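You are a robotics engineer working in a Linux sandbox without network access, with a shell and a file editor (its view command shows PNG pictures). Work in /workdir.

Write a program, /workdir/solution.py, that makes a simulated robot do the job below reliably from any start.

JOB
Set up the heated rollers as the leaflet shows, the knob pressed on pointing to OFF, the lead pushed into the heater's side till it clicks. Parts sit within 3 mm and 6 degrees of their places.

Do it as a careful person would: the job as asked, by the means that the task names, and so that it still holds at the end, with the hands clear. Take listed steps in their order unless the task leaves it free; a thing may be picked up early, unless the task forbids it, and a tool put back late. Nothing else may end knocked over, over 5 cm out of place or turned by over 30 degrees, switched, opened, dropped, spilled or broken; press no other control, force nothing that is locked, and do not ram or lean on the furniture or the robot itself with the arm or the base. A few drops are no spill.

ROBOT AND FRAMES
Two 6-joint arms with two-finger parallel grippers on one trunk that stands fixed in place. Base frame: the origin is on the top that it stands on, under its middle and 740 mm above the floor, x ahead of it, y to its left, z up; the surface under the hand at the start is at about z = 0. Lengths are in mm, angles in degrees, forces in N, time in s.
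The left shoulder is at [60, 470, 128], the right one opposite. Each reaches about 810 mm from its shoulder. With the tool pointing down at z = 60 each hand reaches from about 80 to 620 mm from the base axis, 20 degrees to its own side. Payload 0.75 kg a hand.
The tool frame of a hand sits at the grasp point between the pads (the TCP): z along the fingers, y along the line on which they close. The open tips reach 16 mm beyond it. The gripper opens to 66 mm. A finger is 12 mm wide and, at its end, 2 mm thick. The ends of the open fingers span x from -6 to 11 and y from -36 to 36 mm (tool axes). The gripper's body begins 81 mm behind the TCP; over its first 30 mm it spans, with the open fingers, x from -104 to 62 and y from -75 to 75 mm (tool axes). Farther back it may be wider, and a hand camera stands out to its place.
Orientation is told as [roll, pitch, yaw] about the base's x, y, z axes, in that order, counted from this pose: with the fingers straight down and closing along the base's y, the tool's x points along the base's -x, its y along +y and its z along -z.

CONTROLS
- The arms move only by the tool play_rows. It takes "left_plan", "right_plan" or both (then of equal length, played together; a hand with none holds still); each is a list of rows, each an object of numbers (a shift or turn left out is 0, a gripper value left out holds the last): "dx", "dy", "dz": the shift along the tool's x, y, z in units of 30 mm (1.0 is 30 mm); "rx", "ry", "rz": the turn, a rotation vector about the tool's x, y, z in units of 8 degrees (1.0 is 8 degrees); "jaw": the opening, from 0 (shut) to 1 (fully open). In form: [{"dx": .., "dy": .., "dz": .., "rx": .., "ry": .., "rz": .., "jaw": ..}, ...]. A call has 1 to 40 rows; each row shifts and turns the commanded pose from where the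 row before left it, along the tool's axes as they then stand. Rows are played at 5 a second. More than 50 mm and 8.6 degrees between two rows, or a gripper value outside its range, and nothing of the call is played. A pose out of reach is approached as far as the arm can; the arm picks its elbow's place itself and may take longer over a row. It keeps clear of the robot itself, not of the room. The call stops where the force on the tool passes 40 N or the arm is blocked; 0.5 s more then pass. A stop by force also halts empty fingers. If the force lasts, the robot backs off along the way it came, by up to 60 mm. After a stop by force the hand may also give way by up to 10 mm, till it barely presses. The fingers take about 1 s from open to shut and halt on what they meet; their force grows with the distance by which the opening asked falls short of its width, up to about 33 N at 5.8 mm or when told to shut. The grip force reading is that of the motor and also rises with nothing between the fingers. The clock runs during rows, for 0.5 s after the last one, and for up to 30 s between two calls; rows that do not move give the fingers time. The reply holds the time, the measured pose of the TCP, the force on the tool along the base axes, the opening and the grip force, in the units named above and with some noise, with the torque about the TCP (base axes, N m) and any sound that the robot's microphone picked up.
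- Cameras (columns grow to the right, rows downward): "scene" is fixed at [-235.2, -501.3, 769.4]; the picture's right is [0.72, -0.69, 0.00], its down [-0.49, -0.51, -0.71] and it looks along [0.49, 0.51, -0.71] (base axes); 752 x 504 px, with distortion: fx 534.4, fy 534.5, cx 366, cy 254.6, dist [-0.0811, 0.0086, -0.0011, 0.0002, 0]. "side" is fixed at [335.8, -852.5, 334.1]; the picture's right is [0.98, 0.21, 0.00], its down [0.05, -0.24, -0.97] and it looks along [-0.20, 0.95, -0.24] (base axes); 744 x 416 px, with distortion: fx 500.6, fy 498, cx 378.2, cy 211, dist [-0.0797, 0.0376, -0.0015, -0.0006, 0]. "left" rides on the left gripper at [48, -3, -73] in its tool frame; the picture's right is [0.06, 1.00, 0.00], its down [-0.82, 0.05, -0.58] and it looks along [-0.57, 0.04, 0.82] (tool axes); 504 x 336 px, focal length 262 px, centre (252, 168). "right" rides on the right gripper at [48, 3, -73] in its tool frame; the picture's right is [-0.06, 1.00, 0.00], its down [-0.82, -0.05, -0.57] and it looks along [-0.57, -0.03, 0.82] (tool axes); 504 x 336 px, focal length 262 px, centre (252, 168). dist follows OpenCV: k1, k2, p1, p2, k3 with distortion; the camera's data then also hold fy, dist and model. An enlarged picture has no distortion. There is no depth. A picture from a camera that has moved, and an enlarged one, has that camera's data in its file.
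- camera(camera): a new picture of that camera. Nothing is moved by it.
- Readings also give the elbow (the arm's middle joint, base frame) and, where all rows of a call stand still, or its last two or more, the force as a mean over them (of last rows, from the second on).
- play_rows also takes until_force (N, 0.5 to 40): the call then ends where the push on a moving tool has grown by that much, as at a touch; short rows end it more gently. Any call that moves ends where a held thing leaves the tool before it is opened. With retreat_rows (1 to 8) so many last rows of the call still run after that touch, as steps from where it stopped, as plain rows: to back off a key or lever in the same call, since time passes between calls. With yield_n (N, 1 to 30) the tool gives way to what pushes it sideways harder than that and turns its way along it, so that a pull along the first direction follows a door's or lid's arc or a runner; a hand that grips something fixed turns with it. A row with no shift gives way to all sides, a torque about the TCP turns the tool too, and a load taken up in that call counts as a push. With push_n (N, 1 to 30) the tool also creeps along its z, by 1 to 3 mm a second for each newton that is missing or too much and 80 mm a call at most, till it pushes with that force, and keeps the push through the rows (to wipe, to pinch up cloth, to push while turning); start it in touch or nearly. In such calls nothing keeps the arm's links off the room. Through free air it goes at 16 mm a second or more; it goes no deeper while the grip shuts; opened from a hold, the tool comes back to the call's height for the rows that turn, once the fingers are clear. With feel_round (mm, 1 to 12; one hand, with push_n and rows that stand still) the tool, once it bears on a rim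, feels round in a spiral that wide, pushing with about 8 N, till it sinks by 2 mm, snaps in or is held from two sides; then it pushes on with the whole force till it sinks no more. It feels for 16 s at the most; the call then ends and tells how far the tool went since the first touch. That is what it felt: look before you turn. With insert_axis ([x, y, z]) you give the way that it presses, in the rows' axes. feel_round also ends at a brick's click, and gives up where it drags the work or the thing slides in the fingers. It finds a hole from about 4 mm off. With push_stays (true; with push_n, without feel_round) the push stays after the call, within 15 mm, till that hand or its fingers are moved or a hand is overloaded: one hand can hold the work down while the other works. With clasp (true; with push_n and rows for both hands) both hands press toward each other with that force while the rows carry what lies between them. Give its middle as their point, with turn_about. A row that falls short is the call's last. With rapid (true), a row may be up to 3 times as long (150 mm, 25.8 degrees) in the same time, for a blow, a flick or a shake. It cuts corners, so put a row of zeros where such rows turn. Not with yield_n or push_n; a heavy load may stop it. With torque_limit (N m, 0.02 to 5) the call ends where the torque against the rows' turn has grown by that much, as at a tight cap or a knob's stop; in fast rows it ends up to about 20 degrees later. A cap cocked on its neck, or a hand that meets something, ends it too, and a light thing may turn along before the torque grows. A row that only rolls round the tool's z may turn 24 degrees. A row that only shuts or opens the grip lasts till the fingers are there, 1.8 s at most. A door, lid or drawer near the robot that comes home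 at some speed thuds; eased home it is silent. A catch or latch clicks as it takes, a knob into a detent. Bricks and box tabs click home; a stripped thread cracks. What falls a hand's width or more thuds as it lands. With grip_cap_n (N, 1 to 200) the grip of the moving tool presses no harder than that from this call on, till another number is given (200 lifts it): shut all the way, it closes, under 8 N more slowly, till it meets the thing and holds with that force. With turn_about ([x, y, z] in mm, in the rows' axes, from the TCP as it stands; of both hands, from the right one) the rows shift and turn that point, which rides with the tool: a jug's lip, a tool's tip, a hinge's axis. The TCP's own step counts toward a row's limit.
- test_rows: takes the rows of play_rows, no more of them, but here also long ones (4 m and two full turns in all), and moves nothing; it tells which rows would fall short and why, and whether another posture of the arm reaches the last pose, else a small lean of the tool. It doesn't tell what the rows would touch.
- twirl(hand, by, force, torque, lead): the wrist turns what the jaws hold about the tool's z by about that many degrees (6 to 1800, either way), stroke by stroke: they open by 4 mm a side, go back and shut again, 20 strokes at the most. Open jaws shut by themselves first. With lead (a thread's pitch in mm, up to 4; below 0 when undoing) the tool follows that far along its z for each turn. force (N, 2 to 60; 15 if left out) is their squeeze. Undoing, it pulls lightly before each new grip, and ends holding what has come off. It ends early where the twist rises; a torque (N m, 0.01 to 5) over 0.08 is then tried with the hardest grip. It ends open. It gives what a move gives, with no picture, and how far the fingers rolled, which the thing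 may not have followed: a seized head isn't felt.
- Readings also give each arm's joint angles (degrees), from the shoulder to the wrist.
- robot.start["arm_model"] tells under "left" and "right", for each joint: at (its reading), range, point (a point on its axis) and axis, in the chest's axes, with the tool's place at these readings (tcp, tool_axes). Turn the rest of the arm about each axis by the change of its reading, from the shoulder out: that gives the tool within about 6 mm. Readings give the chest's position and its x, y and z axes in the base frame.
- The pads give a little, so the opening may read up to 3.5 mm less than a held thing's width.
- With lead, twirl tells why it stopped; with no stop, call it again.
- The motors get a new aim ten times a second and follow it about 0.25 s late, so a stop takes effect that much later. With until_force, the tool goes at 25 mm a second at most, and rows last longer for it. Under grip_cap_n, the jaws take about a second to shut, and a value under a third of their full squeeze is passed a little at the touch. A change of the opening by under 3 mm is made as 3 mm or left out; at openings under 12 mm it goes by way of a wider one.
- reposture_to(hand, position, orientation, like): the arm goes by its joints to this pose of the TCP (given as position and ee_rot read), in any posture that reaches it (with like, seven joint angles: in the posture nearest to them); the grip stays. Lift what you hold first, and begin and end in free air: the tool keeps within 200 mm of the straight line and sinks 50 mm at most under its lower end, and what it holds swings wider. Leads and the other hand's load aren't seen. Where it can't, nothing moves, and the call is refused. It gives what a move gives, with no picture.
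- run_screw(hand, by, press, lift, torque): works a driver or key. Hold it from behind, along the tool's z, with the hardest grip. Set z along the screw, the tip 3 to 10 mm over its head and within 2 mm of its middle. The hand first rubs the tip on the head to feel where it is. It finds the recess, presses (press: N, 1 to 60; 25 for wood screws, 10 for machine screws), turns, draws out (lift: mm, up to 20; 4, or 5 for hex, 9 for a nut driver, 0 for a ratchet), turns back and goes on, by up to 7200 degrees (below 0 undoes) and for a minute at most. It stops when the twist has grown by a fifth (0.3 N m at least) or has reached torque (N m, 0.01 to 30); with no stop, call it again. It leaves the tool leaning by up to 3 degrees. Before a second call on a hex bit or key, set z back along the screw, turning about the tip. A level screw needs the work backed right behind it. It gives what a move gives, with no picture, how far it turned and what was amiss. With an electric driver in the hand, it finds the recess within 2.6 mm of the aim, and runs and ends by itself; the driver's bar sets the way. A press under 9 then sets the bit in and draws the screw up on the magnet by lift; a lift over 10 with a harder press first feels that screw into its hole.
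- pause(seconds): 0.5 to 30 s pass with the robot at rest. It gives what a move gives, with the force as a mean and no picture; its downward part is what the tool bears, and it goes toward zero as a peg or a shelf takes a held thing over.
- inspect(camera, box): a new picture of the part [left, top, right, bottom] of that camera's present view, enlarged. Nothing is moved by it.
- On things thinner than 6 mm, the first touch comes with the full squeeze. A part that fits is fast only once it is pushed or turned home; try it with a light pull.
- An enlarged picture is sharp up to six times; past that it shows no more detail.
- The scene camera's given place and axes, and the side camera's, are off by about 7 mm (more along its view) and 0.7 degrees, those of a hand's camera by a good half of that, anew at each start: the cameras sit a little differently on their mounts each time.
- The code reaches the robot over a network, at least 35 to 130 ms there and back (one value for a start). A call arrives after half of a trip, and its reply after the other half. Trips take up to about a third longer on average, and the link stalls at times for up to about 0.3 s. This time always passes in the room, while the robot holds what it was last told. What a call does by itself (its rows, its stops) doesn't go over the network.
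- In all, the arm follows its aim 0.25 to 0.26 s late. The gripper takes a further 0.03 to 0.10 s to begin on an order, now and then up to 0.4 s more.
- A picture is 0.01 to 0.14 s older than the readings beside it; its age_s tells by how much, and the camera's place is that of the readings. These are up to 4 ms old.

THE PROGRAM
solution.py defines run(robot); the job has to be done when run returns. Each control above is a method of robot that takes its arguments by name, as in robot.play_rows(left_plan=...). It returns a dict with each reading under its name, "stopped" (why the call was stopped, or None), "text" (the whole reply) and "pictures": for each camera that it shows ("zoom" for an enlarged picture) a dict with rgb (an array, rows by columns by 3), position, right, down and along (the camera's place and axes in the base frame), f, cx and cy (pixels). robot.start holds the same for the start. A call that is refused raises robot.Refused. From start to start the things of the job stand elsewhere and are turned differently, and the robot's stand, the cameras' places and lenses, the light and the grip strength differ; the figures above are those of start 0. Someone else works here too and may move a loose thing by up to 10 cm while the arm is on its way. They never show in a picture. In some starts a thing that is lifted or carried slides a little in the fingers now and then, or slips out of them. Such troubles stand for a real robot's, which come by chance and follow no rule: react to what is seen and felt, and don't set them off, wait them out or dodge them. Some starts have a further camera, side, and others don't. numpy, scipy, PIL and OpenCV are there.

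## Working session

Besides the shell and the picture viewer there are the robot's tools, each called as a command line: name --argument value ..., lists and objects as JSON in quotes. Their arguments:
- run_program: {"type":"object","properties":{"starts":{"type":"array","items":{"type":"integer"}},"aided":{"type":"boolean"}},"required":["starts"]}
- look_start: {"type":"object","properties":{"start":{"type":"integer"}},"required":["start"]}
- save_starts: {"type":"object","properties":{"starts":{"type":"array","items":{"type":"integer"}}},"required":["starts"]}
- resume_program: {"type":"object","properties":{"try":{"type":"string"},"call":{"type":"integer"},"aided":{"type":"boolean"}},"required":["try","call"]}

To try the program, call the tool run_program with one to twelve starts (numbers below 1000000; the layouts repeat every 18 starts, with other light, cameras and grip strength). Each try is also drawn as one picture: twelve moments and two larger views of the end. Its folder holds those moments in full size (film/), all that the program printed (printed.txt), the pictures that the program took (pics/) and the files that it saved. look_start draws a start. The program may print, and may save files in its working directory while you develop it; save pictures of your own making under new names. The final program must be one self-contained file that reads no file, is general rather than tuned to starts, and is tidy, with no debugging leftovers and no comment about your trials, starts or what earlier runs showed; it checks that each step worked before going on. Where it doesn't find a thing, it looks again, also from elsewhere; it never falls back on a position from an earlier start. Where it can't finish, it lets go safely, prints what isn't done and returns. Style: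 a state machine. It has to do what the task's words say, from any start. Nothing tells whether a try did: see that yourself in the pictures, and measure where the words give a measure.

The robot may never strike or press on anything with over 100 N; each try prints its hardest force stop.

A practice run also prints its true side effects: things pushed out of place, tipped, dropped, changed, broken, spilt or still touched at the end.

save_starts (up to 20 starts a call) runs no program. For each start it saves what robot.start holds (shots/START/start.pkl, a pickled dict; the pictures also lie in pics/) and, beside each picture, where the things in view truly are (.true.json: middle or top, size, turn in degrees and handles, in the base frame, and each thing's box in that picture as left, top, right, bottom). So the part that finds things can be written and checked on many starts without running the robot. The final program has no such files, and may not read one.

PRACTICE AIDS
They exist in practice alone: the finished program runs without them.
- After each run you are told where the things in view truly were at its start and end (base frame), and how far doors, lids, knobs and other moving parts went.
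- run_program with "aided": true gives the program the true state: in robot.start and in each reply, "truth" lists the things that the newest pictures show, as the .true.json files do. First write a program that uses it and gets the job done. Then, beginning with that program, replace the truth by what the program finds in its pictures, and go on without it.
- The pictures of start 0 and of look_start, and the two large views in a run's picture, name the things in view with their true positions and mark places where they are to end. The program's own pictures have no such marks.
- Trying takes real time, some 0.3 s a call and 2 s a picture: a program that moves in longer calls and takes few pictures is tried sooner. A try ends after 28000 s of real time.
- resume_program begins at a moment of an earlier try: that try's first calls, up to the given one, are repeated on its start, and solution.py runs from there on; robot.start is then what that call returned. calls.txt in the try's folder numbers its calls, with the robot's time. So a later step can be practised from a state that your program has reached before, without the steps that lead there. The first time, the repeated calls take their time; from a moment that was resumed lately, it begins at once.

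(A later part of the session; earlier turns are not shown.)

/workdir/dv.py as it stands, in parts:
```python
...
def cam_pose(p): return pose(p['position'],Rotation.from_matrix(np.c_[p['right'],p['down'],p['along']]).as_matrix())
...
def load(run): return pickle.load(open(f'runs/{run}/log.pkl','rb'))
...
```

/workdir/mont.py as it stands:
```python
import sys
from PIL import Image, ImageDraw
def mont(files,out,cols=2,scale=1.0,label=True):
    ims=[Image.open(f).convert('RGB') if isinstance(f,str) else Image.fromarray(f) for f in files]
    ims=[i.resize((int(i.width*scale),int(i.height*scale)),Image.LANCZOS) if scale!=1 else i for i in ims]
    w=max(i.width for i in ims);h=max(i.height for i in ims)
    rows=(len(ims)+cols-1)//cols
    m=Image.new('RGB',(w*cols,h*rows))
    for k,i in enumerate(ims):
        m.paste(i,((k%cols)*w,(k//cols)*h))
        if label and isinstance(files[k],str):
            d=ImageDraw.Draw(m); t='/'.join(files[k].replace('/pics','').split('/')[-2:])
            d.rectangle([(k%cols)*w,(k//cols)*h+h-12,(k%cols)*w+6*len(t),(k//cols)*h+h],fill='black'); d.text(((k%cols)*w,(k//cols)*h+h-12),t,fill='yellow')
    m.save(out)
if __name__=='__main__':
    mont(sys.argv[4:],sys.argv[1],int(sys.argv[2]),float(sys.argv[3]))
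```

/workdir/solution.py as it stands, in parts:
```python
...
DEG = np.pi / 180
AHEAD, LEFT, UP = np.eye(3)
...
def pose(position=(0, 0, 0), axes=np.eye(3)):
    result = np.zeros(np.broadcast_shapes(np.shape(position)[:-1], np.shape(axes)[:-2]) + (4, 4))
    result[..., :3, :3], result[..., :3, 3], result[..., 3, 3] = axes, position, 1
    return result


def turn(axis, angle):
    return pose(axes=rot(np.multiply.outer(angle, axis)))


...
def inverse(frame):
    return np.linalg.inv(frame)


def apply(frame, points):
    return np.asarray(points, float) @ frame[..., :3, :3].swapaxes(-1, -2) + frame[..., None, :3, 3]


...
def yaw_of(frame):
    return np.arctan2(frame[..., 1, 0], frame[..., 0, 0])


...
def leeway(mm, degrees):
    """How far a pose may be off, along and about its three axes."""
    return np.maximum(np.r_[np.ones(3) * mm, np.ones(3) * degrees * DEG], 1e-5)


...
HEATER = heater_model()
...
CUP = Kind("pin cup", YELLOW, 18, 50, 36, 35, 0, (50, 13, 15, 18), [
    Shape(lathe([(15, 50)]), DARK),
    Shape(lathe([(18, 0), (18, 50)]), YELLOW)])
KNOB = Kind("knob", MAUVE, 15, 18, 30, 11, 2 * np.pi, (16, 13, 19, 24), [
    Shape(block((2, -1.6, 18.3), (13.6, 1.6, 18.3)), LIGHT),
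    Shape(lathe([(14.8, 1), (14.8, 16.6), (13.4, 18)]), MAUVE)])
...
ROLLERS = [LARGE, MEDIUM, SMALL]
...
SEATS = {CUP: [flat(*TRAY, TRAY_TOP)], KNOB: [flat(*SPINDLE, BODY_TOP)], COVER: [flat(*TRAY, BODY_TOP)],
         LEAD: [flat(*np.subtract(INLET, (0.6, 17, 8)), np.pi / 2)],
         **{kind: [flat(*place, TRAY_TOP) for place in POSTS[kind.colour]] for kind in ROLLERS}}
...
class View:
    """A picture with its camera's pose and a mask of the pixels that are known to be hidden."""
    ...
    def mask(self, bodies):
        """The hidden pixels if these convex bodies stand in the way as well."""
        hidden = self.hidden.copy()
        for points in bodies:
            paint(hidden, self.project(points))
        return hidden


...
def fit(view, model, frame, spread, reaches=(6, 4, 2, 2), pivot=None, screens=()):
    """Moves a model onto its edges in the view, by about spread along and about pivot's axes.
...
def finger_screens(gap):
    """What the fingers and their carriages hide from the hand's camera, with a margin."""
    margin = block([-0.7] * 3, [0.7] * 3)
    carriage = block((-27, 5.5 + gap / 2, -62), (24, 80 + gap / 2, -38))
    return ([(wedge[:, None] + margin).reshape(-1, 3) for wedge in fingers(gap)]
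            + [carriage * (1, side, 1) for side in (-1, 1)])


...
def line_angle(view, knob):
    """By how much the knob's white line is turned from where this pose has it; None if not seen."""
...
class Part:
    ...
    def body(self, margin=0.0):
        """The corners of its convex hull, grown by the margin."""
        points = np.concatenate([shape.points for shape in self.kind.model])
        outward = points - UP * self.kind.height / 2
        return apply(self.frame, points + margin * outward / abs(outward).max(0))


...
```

run_program --starts '[124,125,126,127,128,129,130,131,132,133,134,135]' --aided false

```text
start 124: the program ran to its end; ended at 621 s after 401 calls; force stops 0; side effects: none; picture: runs/029_start124/film.png
truly, at the start (base frame, mm): large heated roller middle [367.0, -163.0, 31.0], turned -172.0 degrees; large heated roller middle [126.0, 49.0, 31.0], turned -180.0 degrees; large heated roller middle [138.0, -231.0, 31.0], turned 104.0 degrees; medium heated roller middle [171.0, -160.0, 31.0], turned 97.0 degrees; medium heated roller middle [360.0, -233.0, 31.0], turned 104.0 degrees; small heated roller middle [170.0, -77.0, 31.0], turned -127.0 degrees; small heated roller middle [352.0, -280.0, 31.0], turned 89.0 degrees; small heated roller middle [170.0, -26.0, 31.0], turned 38.0 degrees; pin cup middle [329.0, -105.0, 25.0], turned -168.0 degrees; clear cover middle [386.0, 327.0, 53.0], turned 62.0 degrees; heat knob middle [155.0, 295.0, 9.0], turned -69.0 degrees; lead connector middle [243.0, -132.0, 8.0], turned -1.0 degrees; roller heater middle [353.0, 70.0, 46.0], turned -90.0 degrees; roller leaflet middle [628.0, 56.0, 133.0], turned -91.0 degrees; heater lead middle [396.0, -303.0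, 3.0]; wide-tooth comb middle [334.0, -392.0, 19.0], turned -90.0 degrees
truly, at the end (base frame, mm): large heated roller middle [439.0, 12.0, 83.0], turned -169.0 degrees; large heated roller middle [439.0, 128.0, 83.0], turned -105.0 degrees; large heated roller middle [439.0, 71.0, 83.0], turned 164.0 degrees; medium heated roller middle [381.0, 128.0, 83.0], turned 140.0 degrees; medium heated roller middle [381.0, 12.0, 83.0], turned 66.0 degrees; small heated roller middle [323.0, 128.0, 83.0], turned -86.0 degrees; small heated roller middle [323.0, 13.0, 83.0], turned 106.0 degrees; small heated roller middle [323.0, 70.0, 83.0], turned 76.0 degrees; pin cup middle [382.0, 70.0, 77.0], turned 178.0 degrees; clear cover middle [381.0, 70.0, 97.0], turned 0.0 degrees; heat knob middle [246.0, 20.0, 53.0], turned -91.0 degrees; lead connector middle [258.0, -43.0, 24.0], turned 0.0 degrees; dripper nozzle middle [278.0, -452.0, 22.0], turned 90.0 degrees; coconut oil bottle middle [378.0, -530.0, 54.0], turned -90.0 degrees; oil cap middle [278.0, -535.0, 22.0], turned 90.0 degrees; wide-tooth comb middle [334.0, -392.0, 19.0], turned -90.0 degrees
All parts are in their places.

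start 125: the program ran to its end; ended at 594 s after 398 calls; force stops 0; side effects: none; picture: runs/029_start125/film.png
truly, at the start (base frame, mm): large heated roller middle [409.0, -29.0, 31.0], turned 81.0 degrees; large heated roller middle [371.0, -125.0, 31.0], turned 95.0 degrees; large heated roller middle [181.0, -37.0, 31.0], turned 69.0 degrees; medium heated roller middle [257.0, -34.0, 31.0], turned -95.0 degrees; medium heated roller middle [304.0, -114.0, 31.0], turned 88.0 degrees; small heated roller middle [127.0, 94.0, 31.0], turned -67.0 degrees; small heated roller middle [465.0, -227.0, 31.0], turned 114.0 degrees; small heated roller middle [320.0, -23.0, 31.0], turned 90.0 degrees; pin cup middle [493.0, -49.0, 25.0], turned 97.0 degrees; clear cover middle [307.0, 394.0, 53.0], turned -151.0 degrees; heat knob middle [108.0, 179.0, 9.0], turned -75.0 degrees; lead connector middle [85.0, -81.0, 8.0], turned 14.0 degrees; roller heater middle [353.0, 120.0, 46.0], turned -90.0 degrees; heater lead middle [278.0, -206.0, 3.0]; mains plug middle [532.0, -125.0, 21.0], turned -76.0 degrees; wide-tooth comb middle [334.0, -342.0, 19.0], turned -90.0 degrees
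truly, at the end (base frame, mm): large heated roller middle [439.0, 178.0, 83.0], turned 83.0 degrees; large heated roller middle [439.0, 62.0, 83.0], turned 159.0 degrees; large heated roller middle [439.0, 120.0, 83.0], turned 123.0 degrees; medium heated roller middle [381.0, 62.0, 83.0], turned -64.0 degrees; medium heated roller middle [381.0, 178.0, 83.0], turned 109.0 degrees; small heated roller middle [323.0, 119.0, 83.0], turned -23.0 degrees; small heated roller middle [323.0, 62.0, 83.0], turned 145.0 degrees; small heated roller middle [323.0, 178.0, 83.0], turned 103.0 degrees; pin cup middle [381.0, 121.0, 77.0], turned 104.0 degrees; clear cover middle [382.0, 119.0, 97.0], turned 180.0 degrees; heat knob middle [246.0, 70.0, 53.0], turned -90.0 degrees; lead connector middle [258.0, 6.0, 24.0], turned 0.0 degrees; coconut oil bottle middle [378.0, -480.0, 54.0], turned -90.0 degrees; oil cap middle [278.0, -485.0, 22.0], turned 90.0 degrees; dripper nozzle middle [278.0, -402.0, 22.0], turned 90.0 degrees; wide-tooth comb middle [334.0, -342.0, 19.0], turned -90.0 degrees
All parts are in their places.

start 126: the program ran to its end; ended at 604 s after 412 calls; force stops 0; side effects: none; picture: runs/029_start126/film.png
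truly, at the start (base frame, mm): large heated roller middle [442.0, -233.0, 31.0], turned -61.0 degrees; large heated roller middle [315.0, -348.0, 31.0], turned 55.0 degrees; large heated roller middle [297.0, -241.0, 31.0], turned 76.0 degrees; medium heated roller middle [83.0, -237.0, 31.0], turned 108.0 degrees; medium heated roller middle [273.0, -180.0, 31.0], turned -72.0 degrees; small heated roller middle [177.0, -142.0, 31.0], turned -103.0 degrees; small heated roller middle [467.0, -165.0, 31.0], turned -106.0 degrees; small heated roller middle [352.0, -272.0, 31.0], turned 88.0 degrees; pin cup middle [365.0, -208.0, 25.0], turned -98.0 degrees; clear cover middle [314.0, 233.0, 53.0], turned -98.0 degrees; heat knob middle [134.0, 179.0, 9.0], turned 162.0 degrees; lead connector middle [232.0, -252.0, 8.0], turned 9.0 degrees; roller heater middle [353.0, -30.0, 46.0], turned -90.0 degrees; heater lead middle [411.0, -396.0, 3.0]; roller leaflet middle [632.0, -10.0, 133.0], turned -90.0 degrees; wide-tooth comb middle [334.0, -492.0, 19.0], turned -90.0 degrees
truly, at the end (base frame, mm): large heated roller middle [439.0, 29.0, 83.0], turned -42.0 degrees; large heated roller middle [439.0, -29.0, 83.0], turned 85.0 degrees; large heated roller middle [440.0, -88.0, 83.0], turned 165.0 degrees; medium heated roller middle [382.0, -88.0, 83.0], turned 28.0 degrees; medium heated roller middle [381.0, 28.0, 83.0], turned -73.0 degrees; small heated roller middle [323.0, -30.0, 83.0], turned -131.0 degrees; small heated roller middle [323.0, 29.0, 83.0], turned -94.0 degrees; small heated roller middle [323.0, -87.0, 83.0], turned 93.0 degrees; pin cup middle [381.0, -30.0, 77.0], turned -92.0 degrees; clear cover middle [380.0, -31.0, 97.0],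 turned -90.0 degrees; heat knob middle [246.0, -80.0, 53.0], turned -90.0 degrees; lead connector middle [258.0, -143.0, 24.0], turned 0.0 degrees; wide-tooth comb middle [334.0, -492.0, 19.0], turned -90.0 degrees; dripper nozzle middle [278.0, -552.0, 22.0], turned 90.0 degrees; wooden rest middle [333.0, -515.0, 8.0], turned -90.0 degrees; coconut oil bottle middle [378.0, -630.0, 54.0], turned -90.0 degrees
All parts are in their places.

start 127: the program ran to its end; ended at 687 s after 441 calls; force stops 0; side effects: none; picture: runs/029_start127/film.png
truly, at the start (base frame, mm): large heated roller middle [131.0, -71.0, 31.0], turned -153.0 degrees; large heated roller middle [261.0, -243.0, 31.0], turned 100.0 degrees; large heated roller middle [142.0, -181.0, 31.0], turned 0.0 degrees; medium heated roller middle [389.0, -230.0, 31.0], turned 91.0 degrees; medium heated roller middle [80.0, -246.0, 31.0], turned 74.0 degrees; small heated roller middle [334.0, -170.0, 31.0], turned -86.0 degrees; small heated roller middle [343.0, -329.0, 31.0], turned 71.0 degrees; small heated roller middle [353.0, -128.0, 31.0], turned 90.0 degrees; pin cup middle [435.0, -132.0, 25.0], turned -63.0 degrees; clear cover middle [284.0, 333.0, 53.0], turned 168.0 degrees; heat knob middle [91.0, -6.0, 9.0], turned -14.0 degrees; lead connector middle [51.0, -146.0, 8.0], turned 1.0 degrees; roller heater middle [303.0, 20.0, 46.0], turned -90.0 degrees; mains plug middle [475.0, -294.0, 21.0], turned -89.0 degrees; roller leaflet middle [582.0, 40.0, 133.0], turned -90.0 degrees; heater lead middle [210.0, -314.0, 3.0]
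truly, at the end (base frame, mm): large heated roller middle [389.0, 78.0, 83.0], turned -139.0 degrees; large heated roller middle [389.0, -38.0, 83.0], turned 112.0 degrees; large heated roller middle [389.0, 20.0, 83.0], turned -29.0 degrees; medium heated roller middle [332.0, 78.0, 83.0], turned 118.0 degrees; medium heated roller middle [331.0, -38.0, 83.0], turned -18.0 degrees; small heated roller middle [273.0, 20.0, 83.0], turned -65.0 degrees; small heated roller middle [273.0, 78.0, 83.0], turned 106.0 degrees; small heated roller middle [273.0, -38.0, 83.0], turned 121.0 degrees; pin cup middle [332.0, 21.0, 77.0], turned 14.0 degrees; clear cover middle [331.0, 21.0, 97.0], turned 180.0 degrees; heat knob middle [196.0, -30.0, 53.0], turned -89.0 degrees; lead connector middle [208.0, -93.0, 24.0], turned 0.0 degrees; wide-tooth comb middle [284.0, -442.0, 19.0], turned -90.0 degrees; coconut oil bottle middle [328.0, -580.0, 54.0], turned -90.0 degrees; dripper nozzle middle [228.0, -502.0, 22.0], turned 90.0 degrees; wooden rest middle [283.0, -465.0, 8.0], turned -90.0 degrees
All parts are in their places.

start 128: the program ran to its end; ended at 762 s after 487 calls; force stops 0; side effects: none; picture: runs/029_start128/film.png
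truly, at the start (base frame, mm): large heated roller middle [423.0, -114.0, 31.0], turned 96.0 degrees; large heated roller middle [435.0, -260.0, 31.0], turned 98.0 degrees; large heated roller middle [254.0, -192.0, 31.0], turned 97.0 degrees; medium heated roller middle [313.0, -128.0, 31.0], turned -105.0 degrees; medium heated roller middle [156.0, -249.0, 31.0], turned 104.0 degrees; small heated roller middle [420.0, -181.0, 31.0], turned -97.0 degrees; small heated roller middle [479.0, -81.0, 31.0], turned 163.0 degrees; small heated roller middle [75.0, -129.0, 31.0], turned 123.0 degrees; pin cup middle [124.0, 76.0, 25.0], turned -22.0 degrees; clear cover middle [303.0, 383.0, 53.0], turned -10.0 degrees; heat knob middle [170.0, 188.0, 9.0], turned -132.0 degrees; lead connector middle [253.0, -99.0, 8.0], turned 0.0 degrees; heater lead middle [400.0, -257.0, 4.0]; roller heater middle [353.0, 70.0, 46.0], turned -90.0 degrees; wide-tooth comb middle [334.0, -392.0, 19.0], turned -90.0 degrees; wooden rest middle [333.0, -415.0, 8.0], turned -90.0 degrees
truly, at the end (base frame, mm): large heated roller middle [440.0, 128.0, 83.0], turned 159.0 degrees; large heated roller middle [439.0, 12.0, 83.0], turned 129.0 degrees; large heated roller middle [440.0, 70.0, 83.0], turned 91.0 degrees; medium heated roller middle [381.0, 128.0, 83.0], turned -86.0 degrees; medium heated roller middle [382.0, 12.0, 83.0], turned 74.0 degrees; small heated roller middle [323.0, 12.0, 83.0], turned -90.0 degrees; small heated roller middle [324.0, 70.0, 83.0], turned -178.0 degrees; small heated roller middle [323.0, 128.0, 83.0], turned 169.0 degrees; pin cup middle [381.0, 70.0, 77.0], turned 8.0 degrees; clear cover middle [381.0, 70.0, 97.0], turned 0.0 degrees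; heat knob middle [246.0, 20.0, 53.0], turned -90.0 degrees; lead connector middle [258.0, -43.0, 24.0], turned 0.0 degrees; dripper nozzle middle [278.0, -452.0, 22.0], turned 90.0 degrees; coconut oil bottle middle [378.0, -530.0, 54.0], turned -90.0 degrees; wide-tooth comb middle [334.0, -392.0, 19.0], turned -90.0 degrees; oil cap middle [278.0, -535.0, 22.0], turned 90.0 degrees
All parts are in their places.

start 129: the program ran to its end; ended at 634 s after 407 calls; force stops 0; side effects: none; picture: runs/029_start129/film.png
truly, at the start (base frame, mm): large heated roller middle [380.0, -112.0, 31.0], turned -115.0 degrees; large heated roller middle [315.0, -179.0, 31.0], turned 93.0 degrees; large heated roller middle [131.0, 62.0, 31.0], turned -30.0 degrees; medium heated roller middle [391.0, -185.0, 31.0], turned 110.0 degrees; medium heated roller middle [80.0, -145.0, 31.0], turned 98.0 degrees; small heated roller middle [107.0, -43.0, 31.0], turned 179.0 degrees; small heated roller middle [459.0, -198.0, 31.0], turned 87.0 degrees; small heated roller middle [511.0, -156.0, 31.0], turned 149.0 degrees; pin cup middle [112.0, 231.0, 25.0], turned 119.0 degrees; clear cover middle [382.0, 294.0, 53.0], turned 89.0 degrees; heat knob middle [188.0, 262.0, 9.0], turned -160.0 degrees; lead connector middle [297.0, -93.0, 8.0], turned -5.0 degrees; roller heater middle [353.0, 70.0, 46.0], turned -90.0 degrees; heater lead middle [436.0, -276.0, 3.0]; wide-tooth comb middle [334.0, -392.0, 19.0], turned -90.0 degrees; wooden rest middle [333.0, -415.0, 8.0], turned -90.0 degrees
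truly, at the end (base frame, mm): large heated roller middle [440.0, 128.0, 83.0], turned -97.0 degrees; large heated roller middle [439.0, 12.0, 83.0], turned 97.0 degrees; large heated roller middle [440.0, 70.0, 83.0], turned 9.0 degrees; medium heated roller middle [382.0, 12.0, 83.0], turned 107.0 degrees; medium heated roller middle [381.0, 128.0, 83.0], turned 146.0 degrees; small heated roller middle [323.0, 128.0, 83.0], turned -150.0 degrees; small heated roller middle [323.0, 12.0, 83.0], turned 96.0 degrees; small heated roller middle [323.0, 70.0, 83.0], turned 175.0 degrees; pin cup middle [381.0, 70.0, 77.0], turned 147.0 degrees; clear cover middle [381.0, 71.0, 97.0], turned 90.0 degrees; heat knob middle [246.0, 20.0, 53.0], turned -91.0 degrees; lead connector middle [258.0, -44.0, 24.0], turned 0.0 degrees; dripper nozzle middle [278.0, -452.0, 22.0], turned 90.0 degrees; coconut oil bottle middle [378.0, -530.0, 54.0], turned -90.0 degrees; wide-tooth comb middle [334.0, -392.0, 19.0], turned -90.0 degrees; oil cap middle [278.0, -535.0, 22.0], turned 90.0 degrees
All parts are in their places.

start 130: the program ran to its end; ended at 605 s after 404 calls; force stops 0; side effects: none; picture: runs/029_start130/film.png
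truly, at the start (base frame, mm): large heated roller middle [231.0, -130.0, 31.0], turned 140.0 degrees; large heated roller middle [91.0, -118.0, 31.0], turned 122.0 degrees; large heated roller middle [290.0, -209.0, 31.0], turned 97.0 degrees; medium heated roller middle [52.0, -219.0, 31.0], turned 102.0 degrees; medium heated roller middle [15.0, -144.0, 31.0], turned 88.0 degrees; small heated roller middle [356.0, -125.0, 31.0], turned 49.0 degrees; small heated roller middle [404.0, -202.0, 31.0], turned -159.0 degrees; small heated roller middle [351.0, -196.0, 31.0], turned 124.0 degrees; pin cup middle [87.0, 22.0, 25.0], turned 7.0 degrees; clear cover middle [337.0, 393.0, 53.0], turned -20.0 degrees; heat knob middle [134.0, 231.0, 9.0], turned 84.0 degrees; lead connector middle [174.0, -184.0, 8.0], turned -7.0 degrees; roller heater middle [303.0, 20.0, 46.0], turned -90.0 degrees; roller leaflet middle [583.0, 21.0, 133.0], turned -90.0 degrees; heater lead middle [308.0, -370.0, 3.0]; wide-tooth comb middle [284.0, -442.0, 19.0], turned -90.0 degrees
truly, at the end (base frame, mm): large heated roller middle [390.0, -38.0, 83.0], turned 137.0 degrees; large heated roller middle [390.0, 78.0, 83.0], turned 164.0 degrees; large heated roller middle [389.0, 20.0, 83.0], turned 88.0 degrees; medium heated roller middle [332.0, -38.0, 83.0], turned 14.0 degrees; medium heated roller middle [331.0, 79.0, 83.0], turned 77.0 degrees; small heated roller middle [273.0, -38.0, 83.0], turned 97.0 degrees; small heated roller middle [273.0, 21.0, 83.0], turned -131.0 degrees; small heated roller middle [273.0, 79.0, 83.0], turned 150.0 degrees; pin cup middle [331.0, 21.0, 77.0], turned 48.0 degrees; clear cover middle [332.0, 19.0, 97.0], turned -90.0 degrees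; heat knob middle [196.0, -30.0, 53.0], turned -90.0 degrees; lead connector middle [208.0, -93.0, 24.0], turned 0.0 degrees; wide-tooth comb middle [284.0, -442.0, 19.0], turned -90.0 degrees; coconut oil bottle middle [328.0, -580.0, 54.0], turned -90.0 degrees; dripper nozzle middle [228.0, -502.0, 22.0], turned 90.0 degrees; wooden rest middle [283.0, -465.0, 8.0], turned -90.0 degrees
All parts are in their places.

start 131: the program ran to its end; ended at 579 s after 393 calls; force stops 0; side effects: none; picture: runs/029_start131/film.png
truly, at the start (base frame, mm): large heated roller middle [358.0, -187.0, 31.0], turned 141.0 degrees; large heated roller middle [435.0, -177.0, 31.0], turned -98.0 degrees; large heated roller middle [310.0, -277.0, 31.0], turned 98.0 degrees; medium heated roller middle [430.0, -264.0, 31.0], turned 83.0 degrees; medium heated roller middle [116.0, -284.0, 31.0], turned 155.0 degrees; small heated roller middle [138.0, -213.0, 31.0], turned -145.0 degrees; small heated roller middle [222.0, -205.0, 31.0], turned 18.0 degrees; small heated roller middle [274.0, -216.0, 31.0], turned 24.0 degrees; pin cup middle [124.0, -83.0, 25.0], turned -73.0 degrees; clear cover middle [306.0, 219.0, 53.0], turned -92.0 degrees; heat knob middle [124.0, 7.0, 9.0], turned 38.0 degrees; lead connector middle [178.0, -318.0, 8.0], turned 17.0 degrees; roller heater middle [303.0, -30.0, 46.0], turned -90.0 degrees; roller leaflet middle [582.0, -10.0, 133.0], turned -90.0 degrees; heater lead middle [364.0, -411.0, 3.0]; wide-tooth comb middle [284.0, -492.0, 19.0], turned -90.0 degrees
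truly, at the end (base frame, mm): large heated roller middle [389.0, 29.0, 83.0], turned 149.0 degrees; large heated roller middle [389.0, -29.0, 83.0], turned -101.0 degrees; large heated roller middle [389.0, -88.0, 83.0], turned 126.0 degrees; medium heated roller middle [331.0, 29.0, 83.0], turned 94.0 degrees; medium heated roller middle [331.0, -88.0, 83.0], turned 75.0 degrees; small heated roller middle [273.0, 29.0, 83.0], turned -136.0 degrees; small heated roller middle [273.0, -88.0, 83.0], turned -3.0 degrees; small heated roller middle [273.0, -29.0, 83.0], turned 58.0 degrees; pin cup middle [331.0, -30.0, 77.0], turned -98.0 degrees; clear cover middle [331.0, -30.0, 97.0], turned -90.0 degrees; heat knob middle [196.0, -80.0, 53.0], turned -90.0 degrees; lead connector middle [208.0, -143.0, 24.0], turned 0.0 degrees; wide-tooth comb middle [284.0, -492.0, 19.0], turned -90.0 degrees; wooden rest middle [283.0, -515.0, 8.0], turned -90.0 degrees; drinking straw middle [303.0, 690.0, 84.0], turned 90.0 degrees; coconut oil bottle middle [328.0, -630.0, 54.0], turned -90.0 degrees
All parts are in their places.

start 132: the program ran to its end; ended at 634 s after 399 calls; force stops 0; side effects: none; picture: runs/029_start132/film.png
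truly, at the start (base frame, mm): large heated roller middle [322.0, -145.0, 31.0], turned 89.0 degrees; large heated roller middle [406.0, -82.0, 31.0], turned 6.0 degrees; large heated roller middle [94.0, 175.0, 31.0], turned -80.0 degrees; medium heated roller middle [308.0, -226.0, 31.0], turned 70.0 degrees; medium heated roller middle [85.0, 94.0, 31.0], turned 82.0 degrees; small heated roller middle [242.0, -77.0, 31.0], turned 94.0 degrees; small heated roller middle [392.0, -238.0, 31.0], turned 67.0 degrees; small heated roller middle [125.0, 27.0, 31.0], turned 41.0 degrees; pin cup middle [91.0, -185.0, 25.0], turned 17.0 degrees; clear cover middle [280.0, 319.0, 53.0], turned -83.0 degrees; heat knob middle [83.0, 262.0, 9.0], turned 20.0 degrees; lead connector middle [189.0, -120.0, 8.0], turned -1.0 degrees; roller heater middle [303.0, 70.0, 46.0], turned -90.0 degrees; heater lead middle [341.0, -292.0, 3.0]; wide-tooth comb middle [284.0, -392.0, 19.0], turned -90.0 degrees; roller leaflet middle [571.0, 46.0, 133.0], turned -89.0 degrees
truly, at the end (base frame, mm): large heated roller middle [389.0, 13.0, 83.0], turned 102.0 degrees; large heated roller middle [389.0, 70.0, 83.0], turned -9.0 degrees; large heated roller middle [389.0, 128.0, 83.0], turned -36.0 degrees; medium heated roller middle [331.0, 13.0, 83.0], turned 67.0 degrees; medium heated roller middle [331.0, 128.0, 83.0], turned 121.0 degrees; small heated roller middle [273.0, 70.0, 83.0], turned 95.0 degrees; small heated roller middle [273.0, 12.0, 83.0], turned 82.0 degrees; small heated roller middle [273.0, 128.0, 83.0], turned 91.0 degrees; pin cup middle [331.0, 69.0, 77.0], turned 33.0 degrees; clear cover middle [331.0, 69.0, 97.0], turned -90.0 degrees; heat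 knob middle [196.0, 20.0, 53.0], turned -91.0 degrees; lead connector middle [208.0, -44.0, 24.0], turned 0.0 degrees; coconut oil bottle middle [328.0, -530.0, 54.0], turned -90.0 degrees; wide-tooth comb middle [284.0, -392.0, 19.0], turned -90.0 degrees; wooden rest middle [283.0, -415.0, 8.0], turned -90.0 degrees; heater lead middle [348.0, -253.0, 5.0]
All parts are in their places.

start 133: the program ran to its end; ended at 597 s after 396 calls; force stops 0; side effects: none; picture: runs/029_start133/film.png
truly, at the start (base frame, mm): large heated roller middle [394.0, -189.0, 31.0], turned 87.0 degrees; large heated roller middle [323.0, -140.0, 31.0], turned -139.0 degrees; large heated roller middle [293.0, -265.0, 31.0], turned 91.0 degrees; medium heated roller middle [525.0, -118.0, 31.0], turned 33.0 degrees; medium heated roller middle [175.0, -316.0, 31.0], turned 24.0 degrees; small heated roller middle [128.0, -233.0, 31.0], turned 120.0 degrees; small heated roller middle [534.0, -185.0, 31.0], turned 66.0 degrees; small heated roller middle [116.0, -135.0, 31.0], turned 40.0 degrees; pin cup middle [187.0, -130.0, 25.0], turned 36.0 degrees; clear cover middle [340.0, 338.0, 53.0], turned -78.0 degrees; heat knob middle [176.0, 92.0, 9.0], turned 137.0 degrees; lead connector middle [247.0, -156.0, 8.0], turned -6.0 degrees; roller heater middle [353.0, 20.0, 46.0], turned -90.0 degrees; heater lead middle [383.0, -341.0, 3.0]; roller leaflet middle [625.0, 165.0, 133.0], turned -89.0 degrees; wide-tooth comb middle [334.0, -442.0, 19.0], turned -90.0 degrees
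truly, at the end (base frame, mm): large heated roller middle [439.0, 21.0, 83.0], turned 88.0 degrees; large heated roller middle [439.0, 78.0, 83.0], turned -124.0 degrees; large heated roller middle [439.0, -37.0, 83.0], turned 110.0 degrees; medium heated roller middle [381.0, -38.0, 83.0], turned 76.0 degrees; medium heated roller middle [381.0, 78.0, 83.0], turned -82.0 degrees; small heated roller middle [324.0, -38.0, 83.0], turned 90.0 degrees; small heated roller middle [323.0, 79.0, 83.0], turned 94.0 degrees; small heated roller middle [323.0, 20.0, 83.0], turned 17.0 degrees; pin cup middle [382.0, 20.0, 77.0], turned 27.0 degrees; clear cover middle [381.0, 20.0, 97.0], turned -90.0 degrees; heat knob middle [246.0, -30.0, 53.0], turned -90.0 degrees; lead connector middle [258.0, -93.0, 24.0], turned 0.0 degrees; wide-tooth comb middle [334.0, -442.0, 19.0], turned -90.0 degrees; dripper nozzle middle [278.0, -502.0, 22.0], turned 90.0 degrees; wooden rest middle [333.0, -465.0, 8.0], turned -90.0 degrees; coconut oil bottle middle [378.0, -580.0, 54.0], turned -90.0 degrees
All parts are in their places.

start 134: the program ran to its end; ended at 614 s after 410 calls; force stops 0; side effects: none; picture: runs/029_start134/film.png
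truly, at the start (base frame, mm): large heated roller middle [470.0, -150.0, 31.0], turned -39.0 degrees; large heated roller middle [91.0, -286.0, 31.0], turned -6.0 degrees; large heated roller middle [165.0, -177.0, 31.0], turned -174.0 degrees; medium heated roller middle [318.0, -195.0, 31.0], turned 61.0 degrees; medium heated roller middle [188.0, -250.0, 31.0], turned 116.0 degrees; small heated roller middle [409.0, -191.0, 31.0], turned 130.0 degrees; small heated roller middle [468.0, -313.0, 31.0], turned 105.0 degrees; small heated roller middle [265.0, -251.0, 31.0], turned 174.0 degrees; pin cup middle [123.0, -41.0, 25.0], turned 125.0 degrees; clear cover middle [199.0, 279.0, 53.0], turned -132.0 degrees; heat knob middle [131.0, 26.0, 9.0], turned -133.0 degrees; lead connector middle [89.0, -218.0, 8.0], turned 5.0 degrees; roller heater middle [353.0, 20.0, 46.0], turned -90.0 degrees; heater lead middle [310.0, -315.0, 4.0]; roller leaflet middle [624.0, 25.0, 133.0], turned -88.0 degrees; wide-tooth comb middle [334.0, -442.0, 19.0], turned -90.0 degrees
truly, at the end (base frame, mm): large heated roller middle [439.0, -38.0, 83.0], turned -23.0 degrees; large heated roller middle [439.0, 20.0, 83.0], turned -173.0 degrees; large heated roller middle [439.0, 78.0, 83.0], turned -144.0 degrees; medium heated roller middle [381.0, 78.0, 83.0], turned 40.0 degrees; medium heated roller middle [381.0, -37.0, 83.0], turned 103.0 degrees; small heated roller middle [323.0, 78.0, 83.0], turned 158.0 degrees; small heated roller middle [323.0, 21.0, 83.0], turned 143.0 degrees; small heated roller middle [323.0, -37.0, 83.0], turned 179.0 degrees; pin cup middle [381.0, 20.0, 77.0], turned 115.0 degrees; clear cover middle [381.0, 19.0, 97.0], turned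 -90.0 degrees; heat knob middle [246.0, -30.0, 53.0], turned -90.0 degrees; lead connector middle [258.0, -93.0, 24.0], turned 0.0 degrees; wide-tooth comb middle [334.0, -442.0, 19.0], turned -90.0 degrees; dripper nozzle middle [278.0, -502.0, 22.0], turned 90.0 degrees; wooden rest middle [333.0, -465.0, 8.0], turned -90.0 degrees; coconut oil bottle middle [378.0, -580.0, 54.0], turned -90.0 degrees
All parts are in their places.

start 135: the program ran to its end; ended at 654 s after 407 calls; force stops 0; side effects: none; picture: runs/029_start135/film.png
truly, at the start (base frame, mm): large heated roller middle [373.0, -160.0, 31.0], turned 73.0 degrees; large heated roller middle [285.0, -244.0, 31.0], turned 91.0 degrees; large heated roller middle [312.0, -96.0, 31.0], turned 67.0 degrees; medium heated roller middle [511.0, -158.0, 31.0], turned 97.0 degrees; medium heated roller middle [189.0, -193.0, 31.0], turned 32.0 degrees; small heated roller middle [458.0, -167.0, 31.0], turned -17.0 degrees; small heated roller middle [103.0, -105.0, 31.0], turned -50.0 degrees; small heated roller middle [292.0, -155.0, 31.0], turned -13.0 degrees; pin cup middle [144.0, 96.0, 25.0], turned 79.0 degrees; clear cover middle [283.0, 354.0, 53.0], turned 27.0 degrees; heat knob middle [90.0, 177.0, 9.0], turned 120.0 degrees; lead connector middle [244.0, -146.0, 8.0], turned 14.0 degrees; roller heater middle [353.0, 70.0, 46.0], turned -90.0 degrees; roller leaflet middle [618.0, 133.0, 133.0], turned -92.0 degrees; heater lead middle [431.0, -268.0, 3.0]; wide-tooth comb middle [334.0, -392.0, 19.0], turned -90.0 degrees
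truly, at the end (base frame, mm): large heated roller middle [439.0, 12.0, 83.0], turned 82.0 degrees; large heated roller middle [440.0, 70.0, 83.0], turned -166.0 degrees; large heated roller middle [439.0, 127.0, 83.0], turned 87.0 degrees; medium heated roller middle [381.0, 12.0, 83.0], turned 121.0 degrees; medium heated roller middle [381.0, 128.0, 83.0], turned 82.0 degrees; small heated roller middle [323.0, 70.0, 83.0], turned 14.0 degrees; small heated roller middle [323.0, 127.0, 83.0], turned -19.0 degrees; small heated roller middle [323.0, 12.0, 83.0], turned -15.0 degrees; pin cup middle [381.0, 70.0, 77.0], turned 119.0 degrees; clear cover middle [382.0, 70.0, 97.0], turned 0.0 degrees; lead connector middle [258.0, -43.0, 24.0], turned 0.0 degrees; coconut oil bottle middle [378.0, -530.0, 54.0], turned -90.0 degrees; dripper nozzle middle [278.0, -452.0, 22.0], turned 90.0 degrees; oil cap middle [278.0, -535.0, 22.0], turned 90.0 degrees; wide-tooth comb middle [334.0, -392.0, 19.0], turned -90.0 degrees; wooden rest middle [333.0, -415.0, 8.0], turned -90.0 degrees
All parts are in their places.
```

View /workdir/runs/029_start135/film.png

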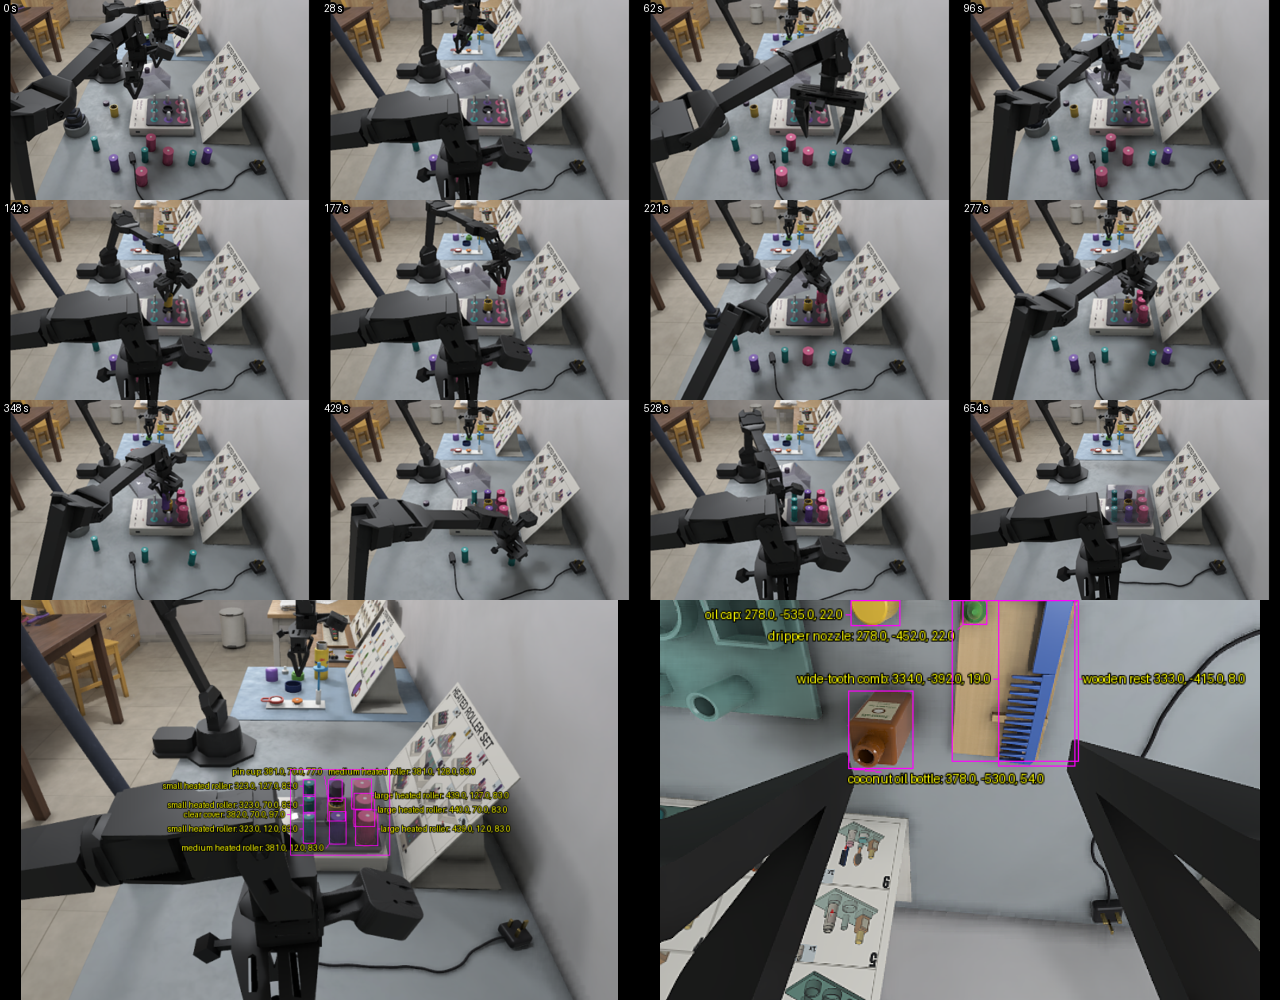

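```bash
cd /workdir && cp solution.py old/solution_029_final.py && cp -r src old/src_029; ls runs/029_start135 runs/029_start135/film; ls runs/029_start135/pics/*.png | tail -28 | xargs -n1 basename | tr '\n' ' '
```

```text
runs/029_start135:
calls.txt
film
film.png
pics
printed.txt
solution.py

runs/029_start135/film:
00_0s.png
01_28s.png
02_62s.png
03_96s.png
04_142s.png
05_177s.png
06_221s.png
07_277s.png
08_348s.png
09_429s.png
10_528s.png
11_654s.png
312_right.png 315_right.png 317_right.png 324_right.png 326_right.png 329_right.png 336_right.png 341_right.png 345_left.png 348_left.png 355_left.png 357_left.png 360_left.png 364_left.png 374_left.png 377_left.png 379_left.png 386_left.png 389_left.png 392_left.png 401_left.png 406_left.png 411_right.png 413_right.png 420_right.png 422_right.png 429_right.png 449_right.png 
```

```bash
cd /workdir && P=runs/029_start135/pics && python mont.py v/a.png 2 1.5 $P/374_left.png $P/449_right.png
```

```text
(no output)
```

View /workdir/v/a.png

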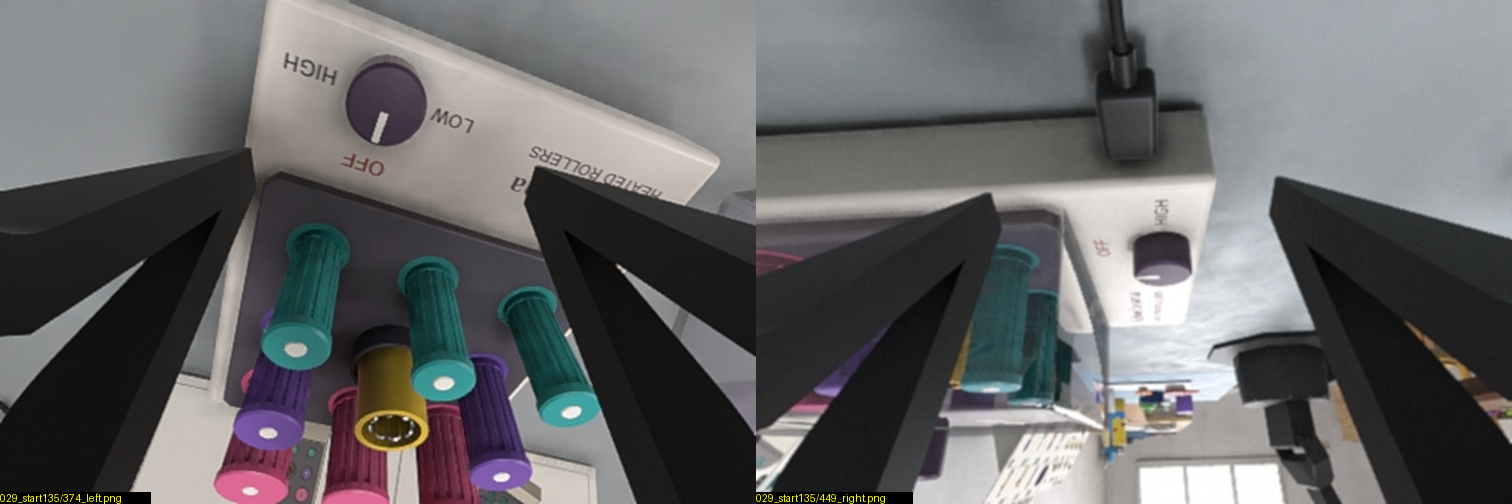

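```bash
cd /workdir && cat > z3.py <<'E'
import json
from PIL import Image
from dv import *
f='runs/029_start135/pics/374_left'
p=json.load(open(f+'.json')); p['rgb']=np.array(Image.open(f+'.png').convert('RGB'))
cam=cam_pose(p); v=View(p,cam,np.ones(3,np.float32))
ax=np.array([[.06,1,0],[-.82,.05,-.58],[-.57,.04,.82]]).T
tool=cam@inverse(pose((48,-3,-73),Rotation.from_matrix(ax).as_matrix()))
v.hidden=v.mask(apply(tool,q) for q in finger_screens(66))
best=None
for d in np.ndindex(5,5,3):
    H=pose(np.array([353,70,0])+(np.array(d)-(2,2,1))*10.)
    for _ in range(2):
        sc=[Part(k,H@s).body(1.2) for k in [CUP,*ROLLERS] for s in SEATS[k]]
        r=fit(v,HEATER,H,leeway(15,4),(12,8,4,2,2),cam,sc); H=r.frame
    if best is None or r.count>best.count: best=r
H=best.frame; k=fit(v,KNOB.model,H@SEATS[KNOB][0],leeway((5,5,.3),(0,0,10)),(6,4,2,2))
m=inverse(H@SEATS[KNOB][0])@k.frame@turn(UP,line_angle(v,k.frame))
print('heater support',best.support,best.count,'knob support',k.support,'off mm',m[:3,3],'deg',yaw_of(m)/DEG)
E
python z3.py; cmp solution.py old/solution_029_final.py && echo unchanged
```

```text
heater support 0.9742268041237113 189 knob support 0.810126582278481 off mm [-0.    0.04  0.05] deg -0.4662329172691957
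unchanged
```

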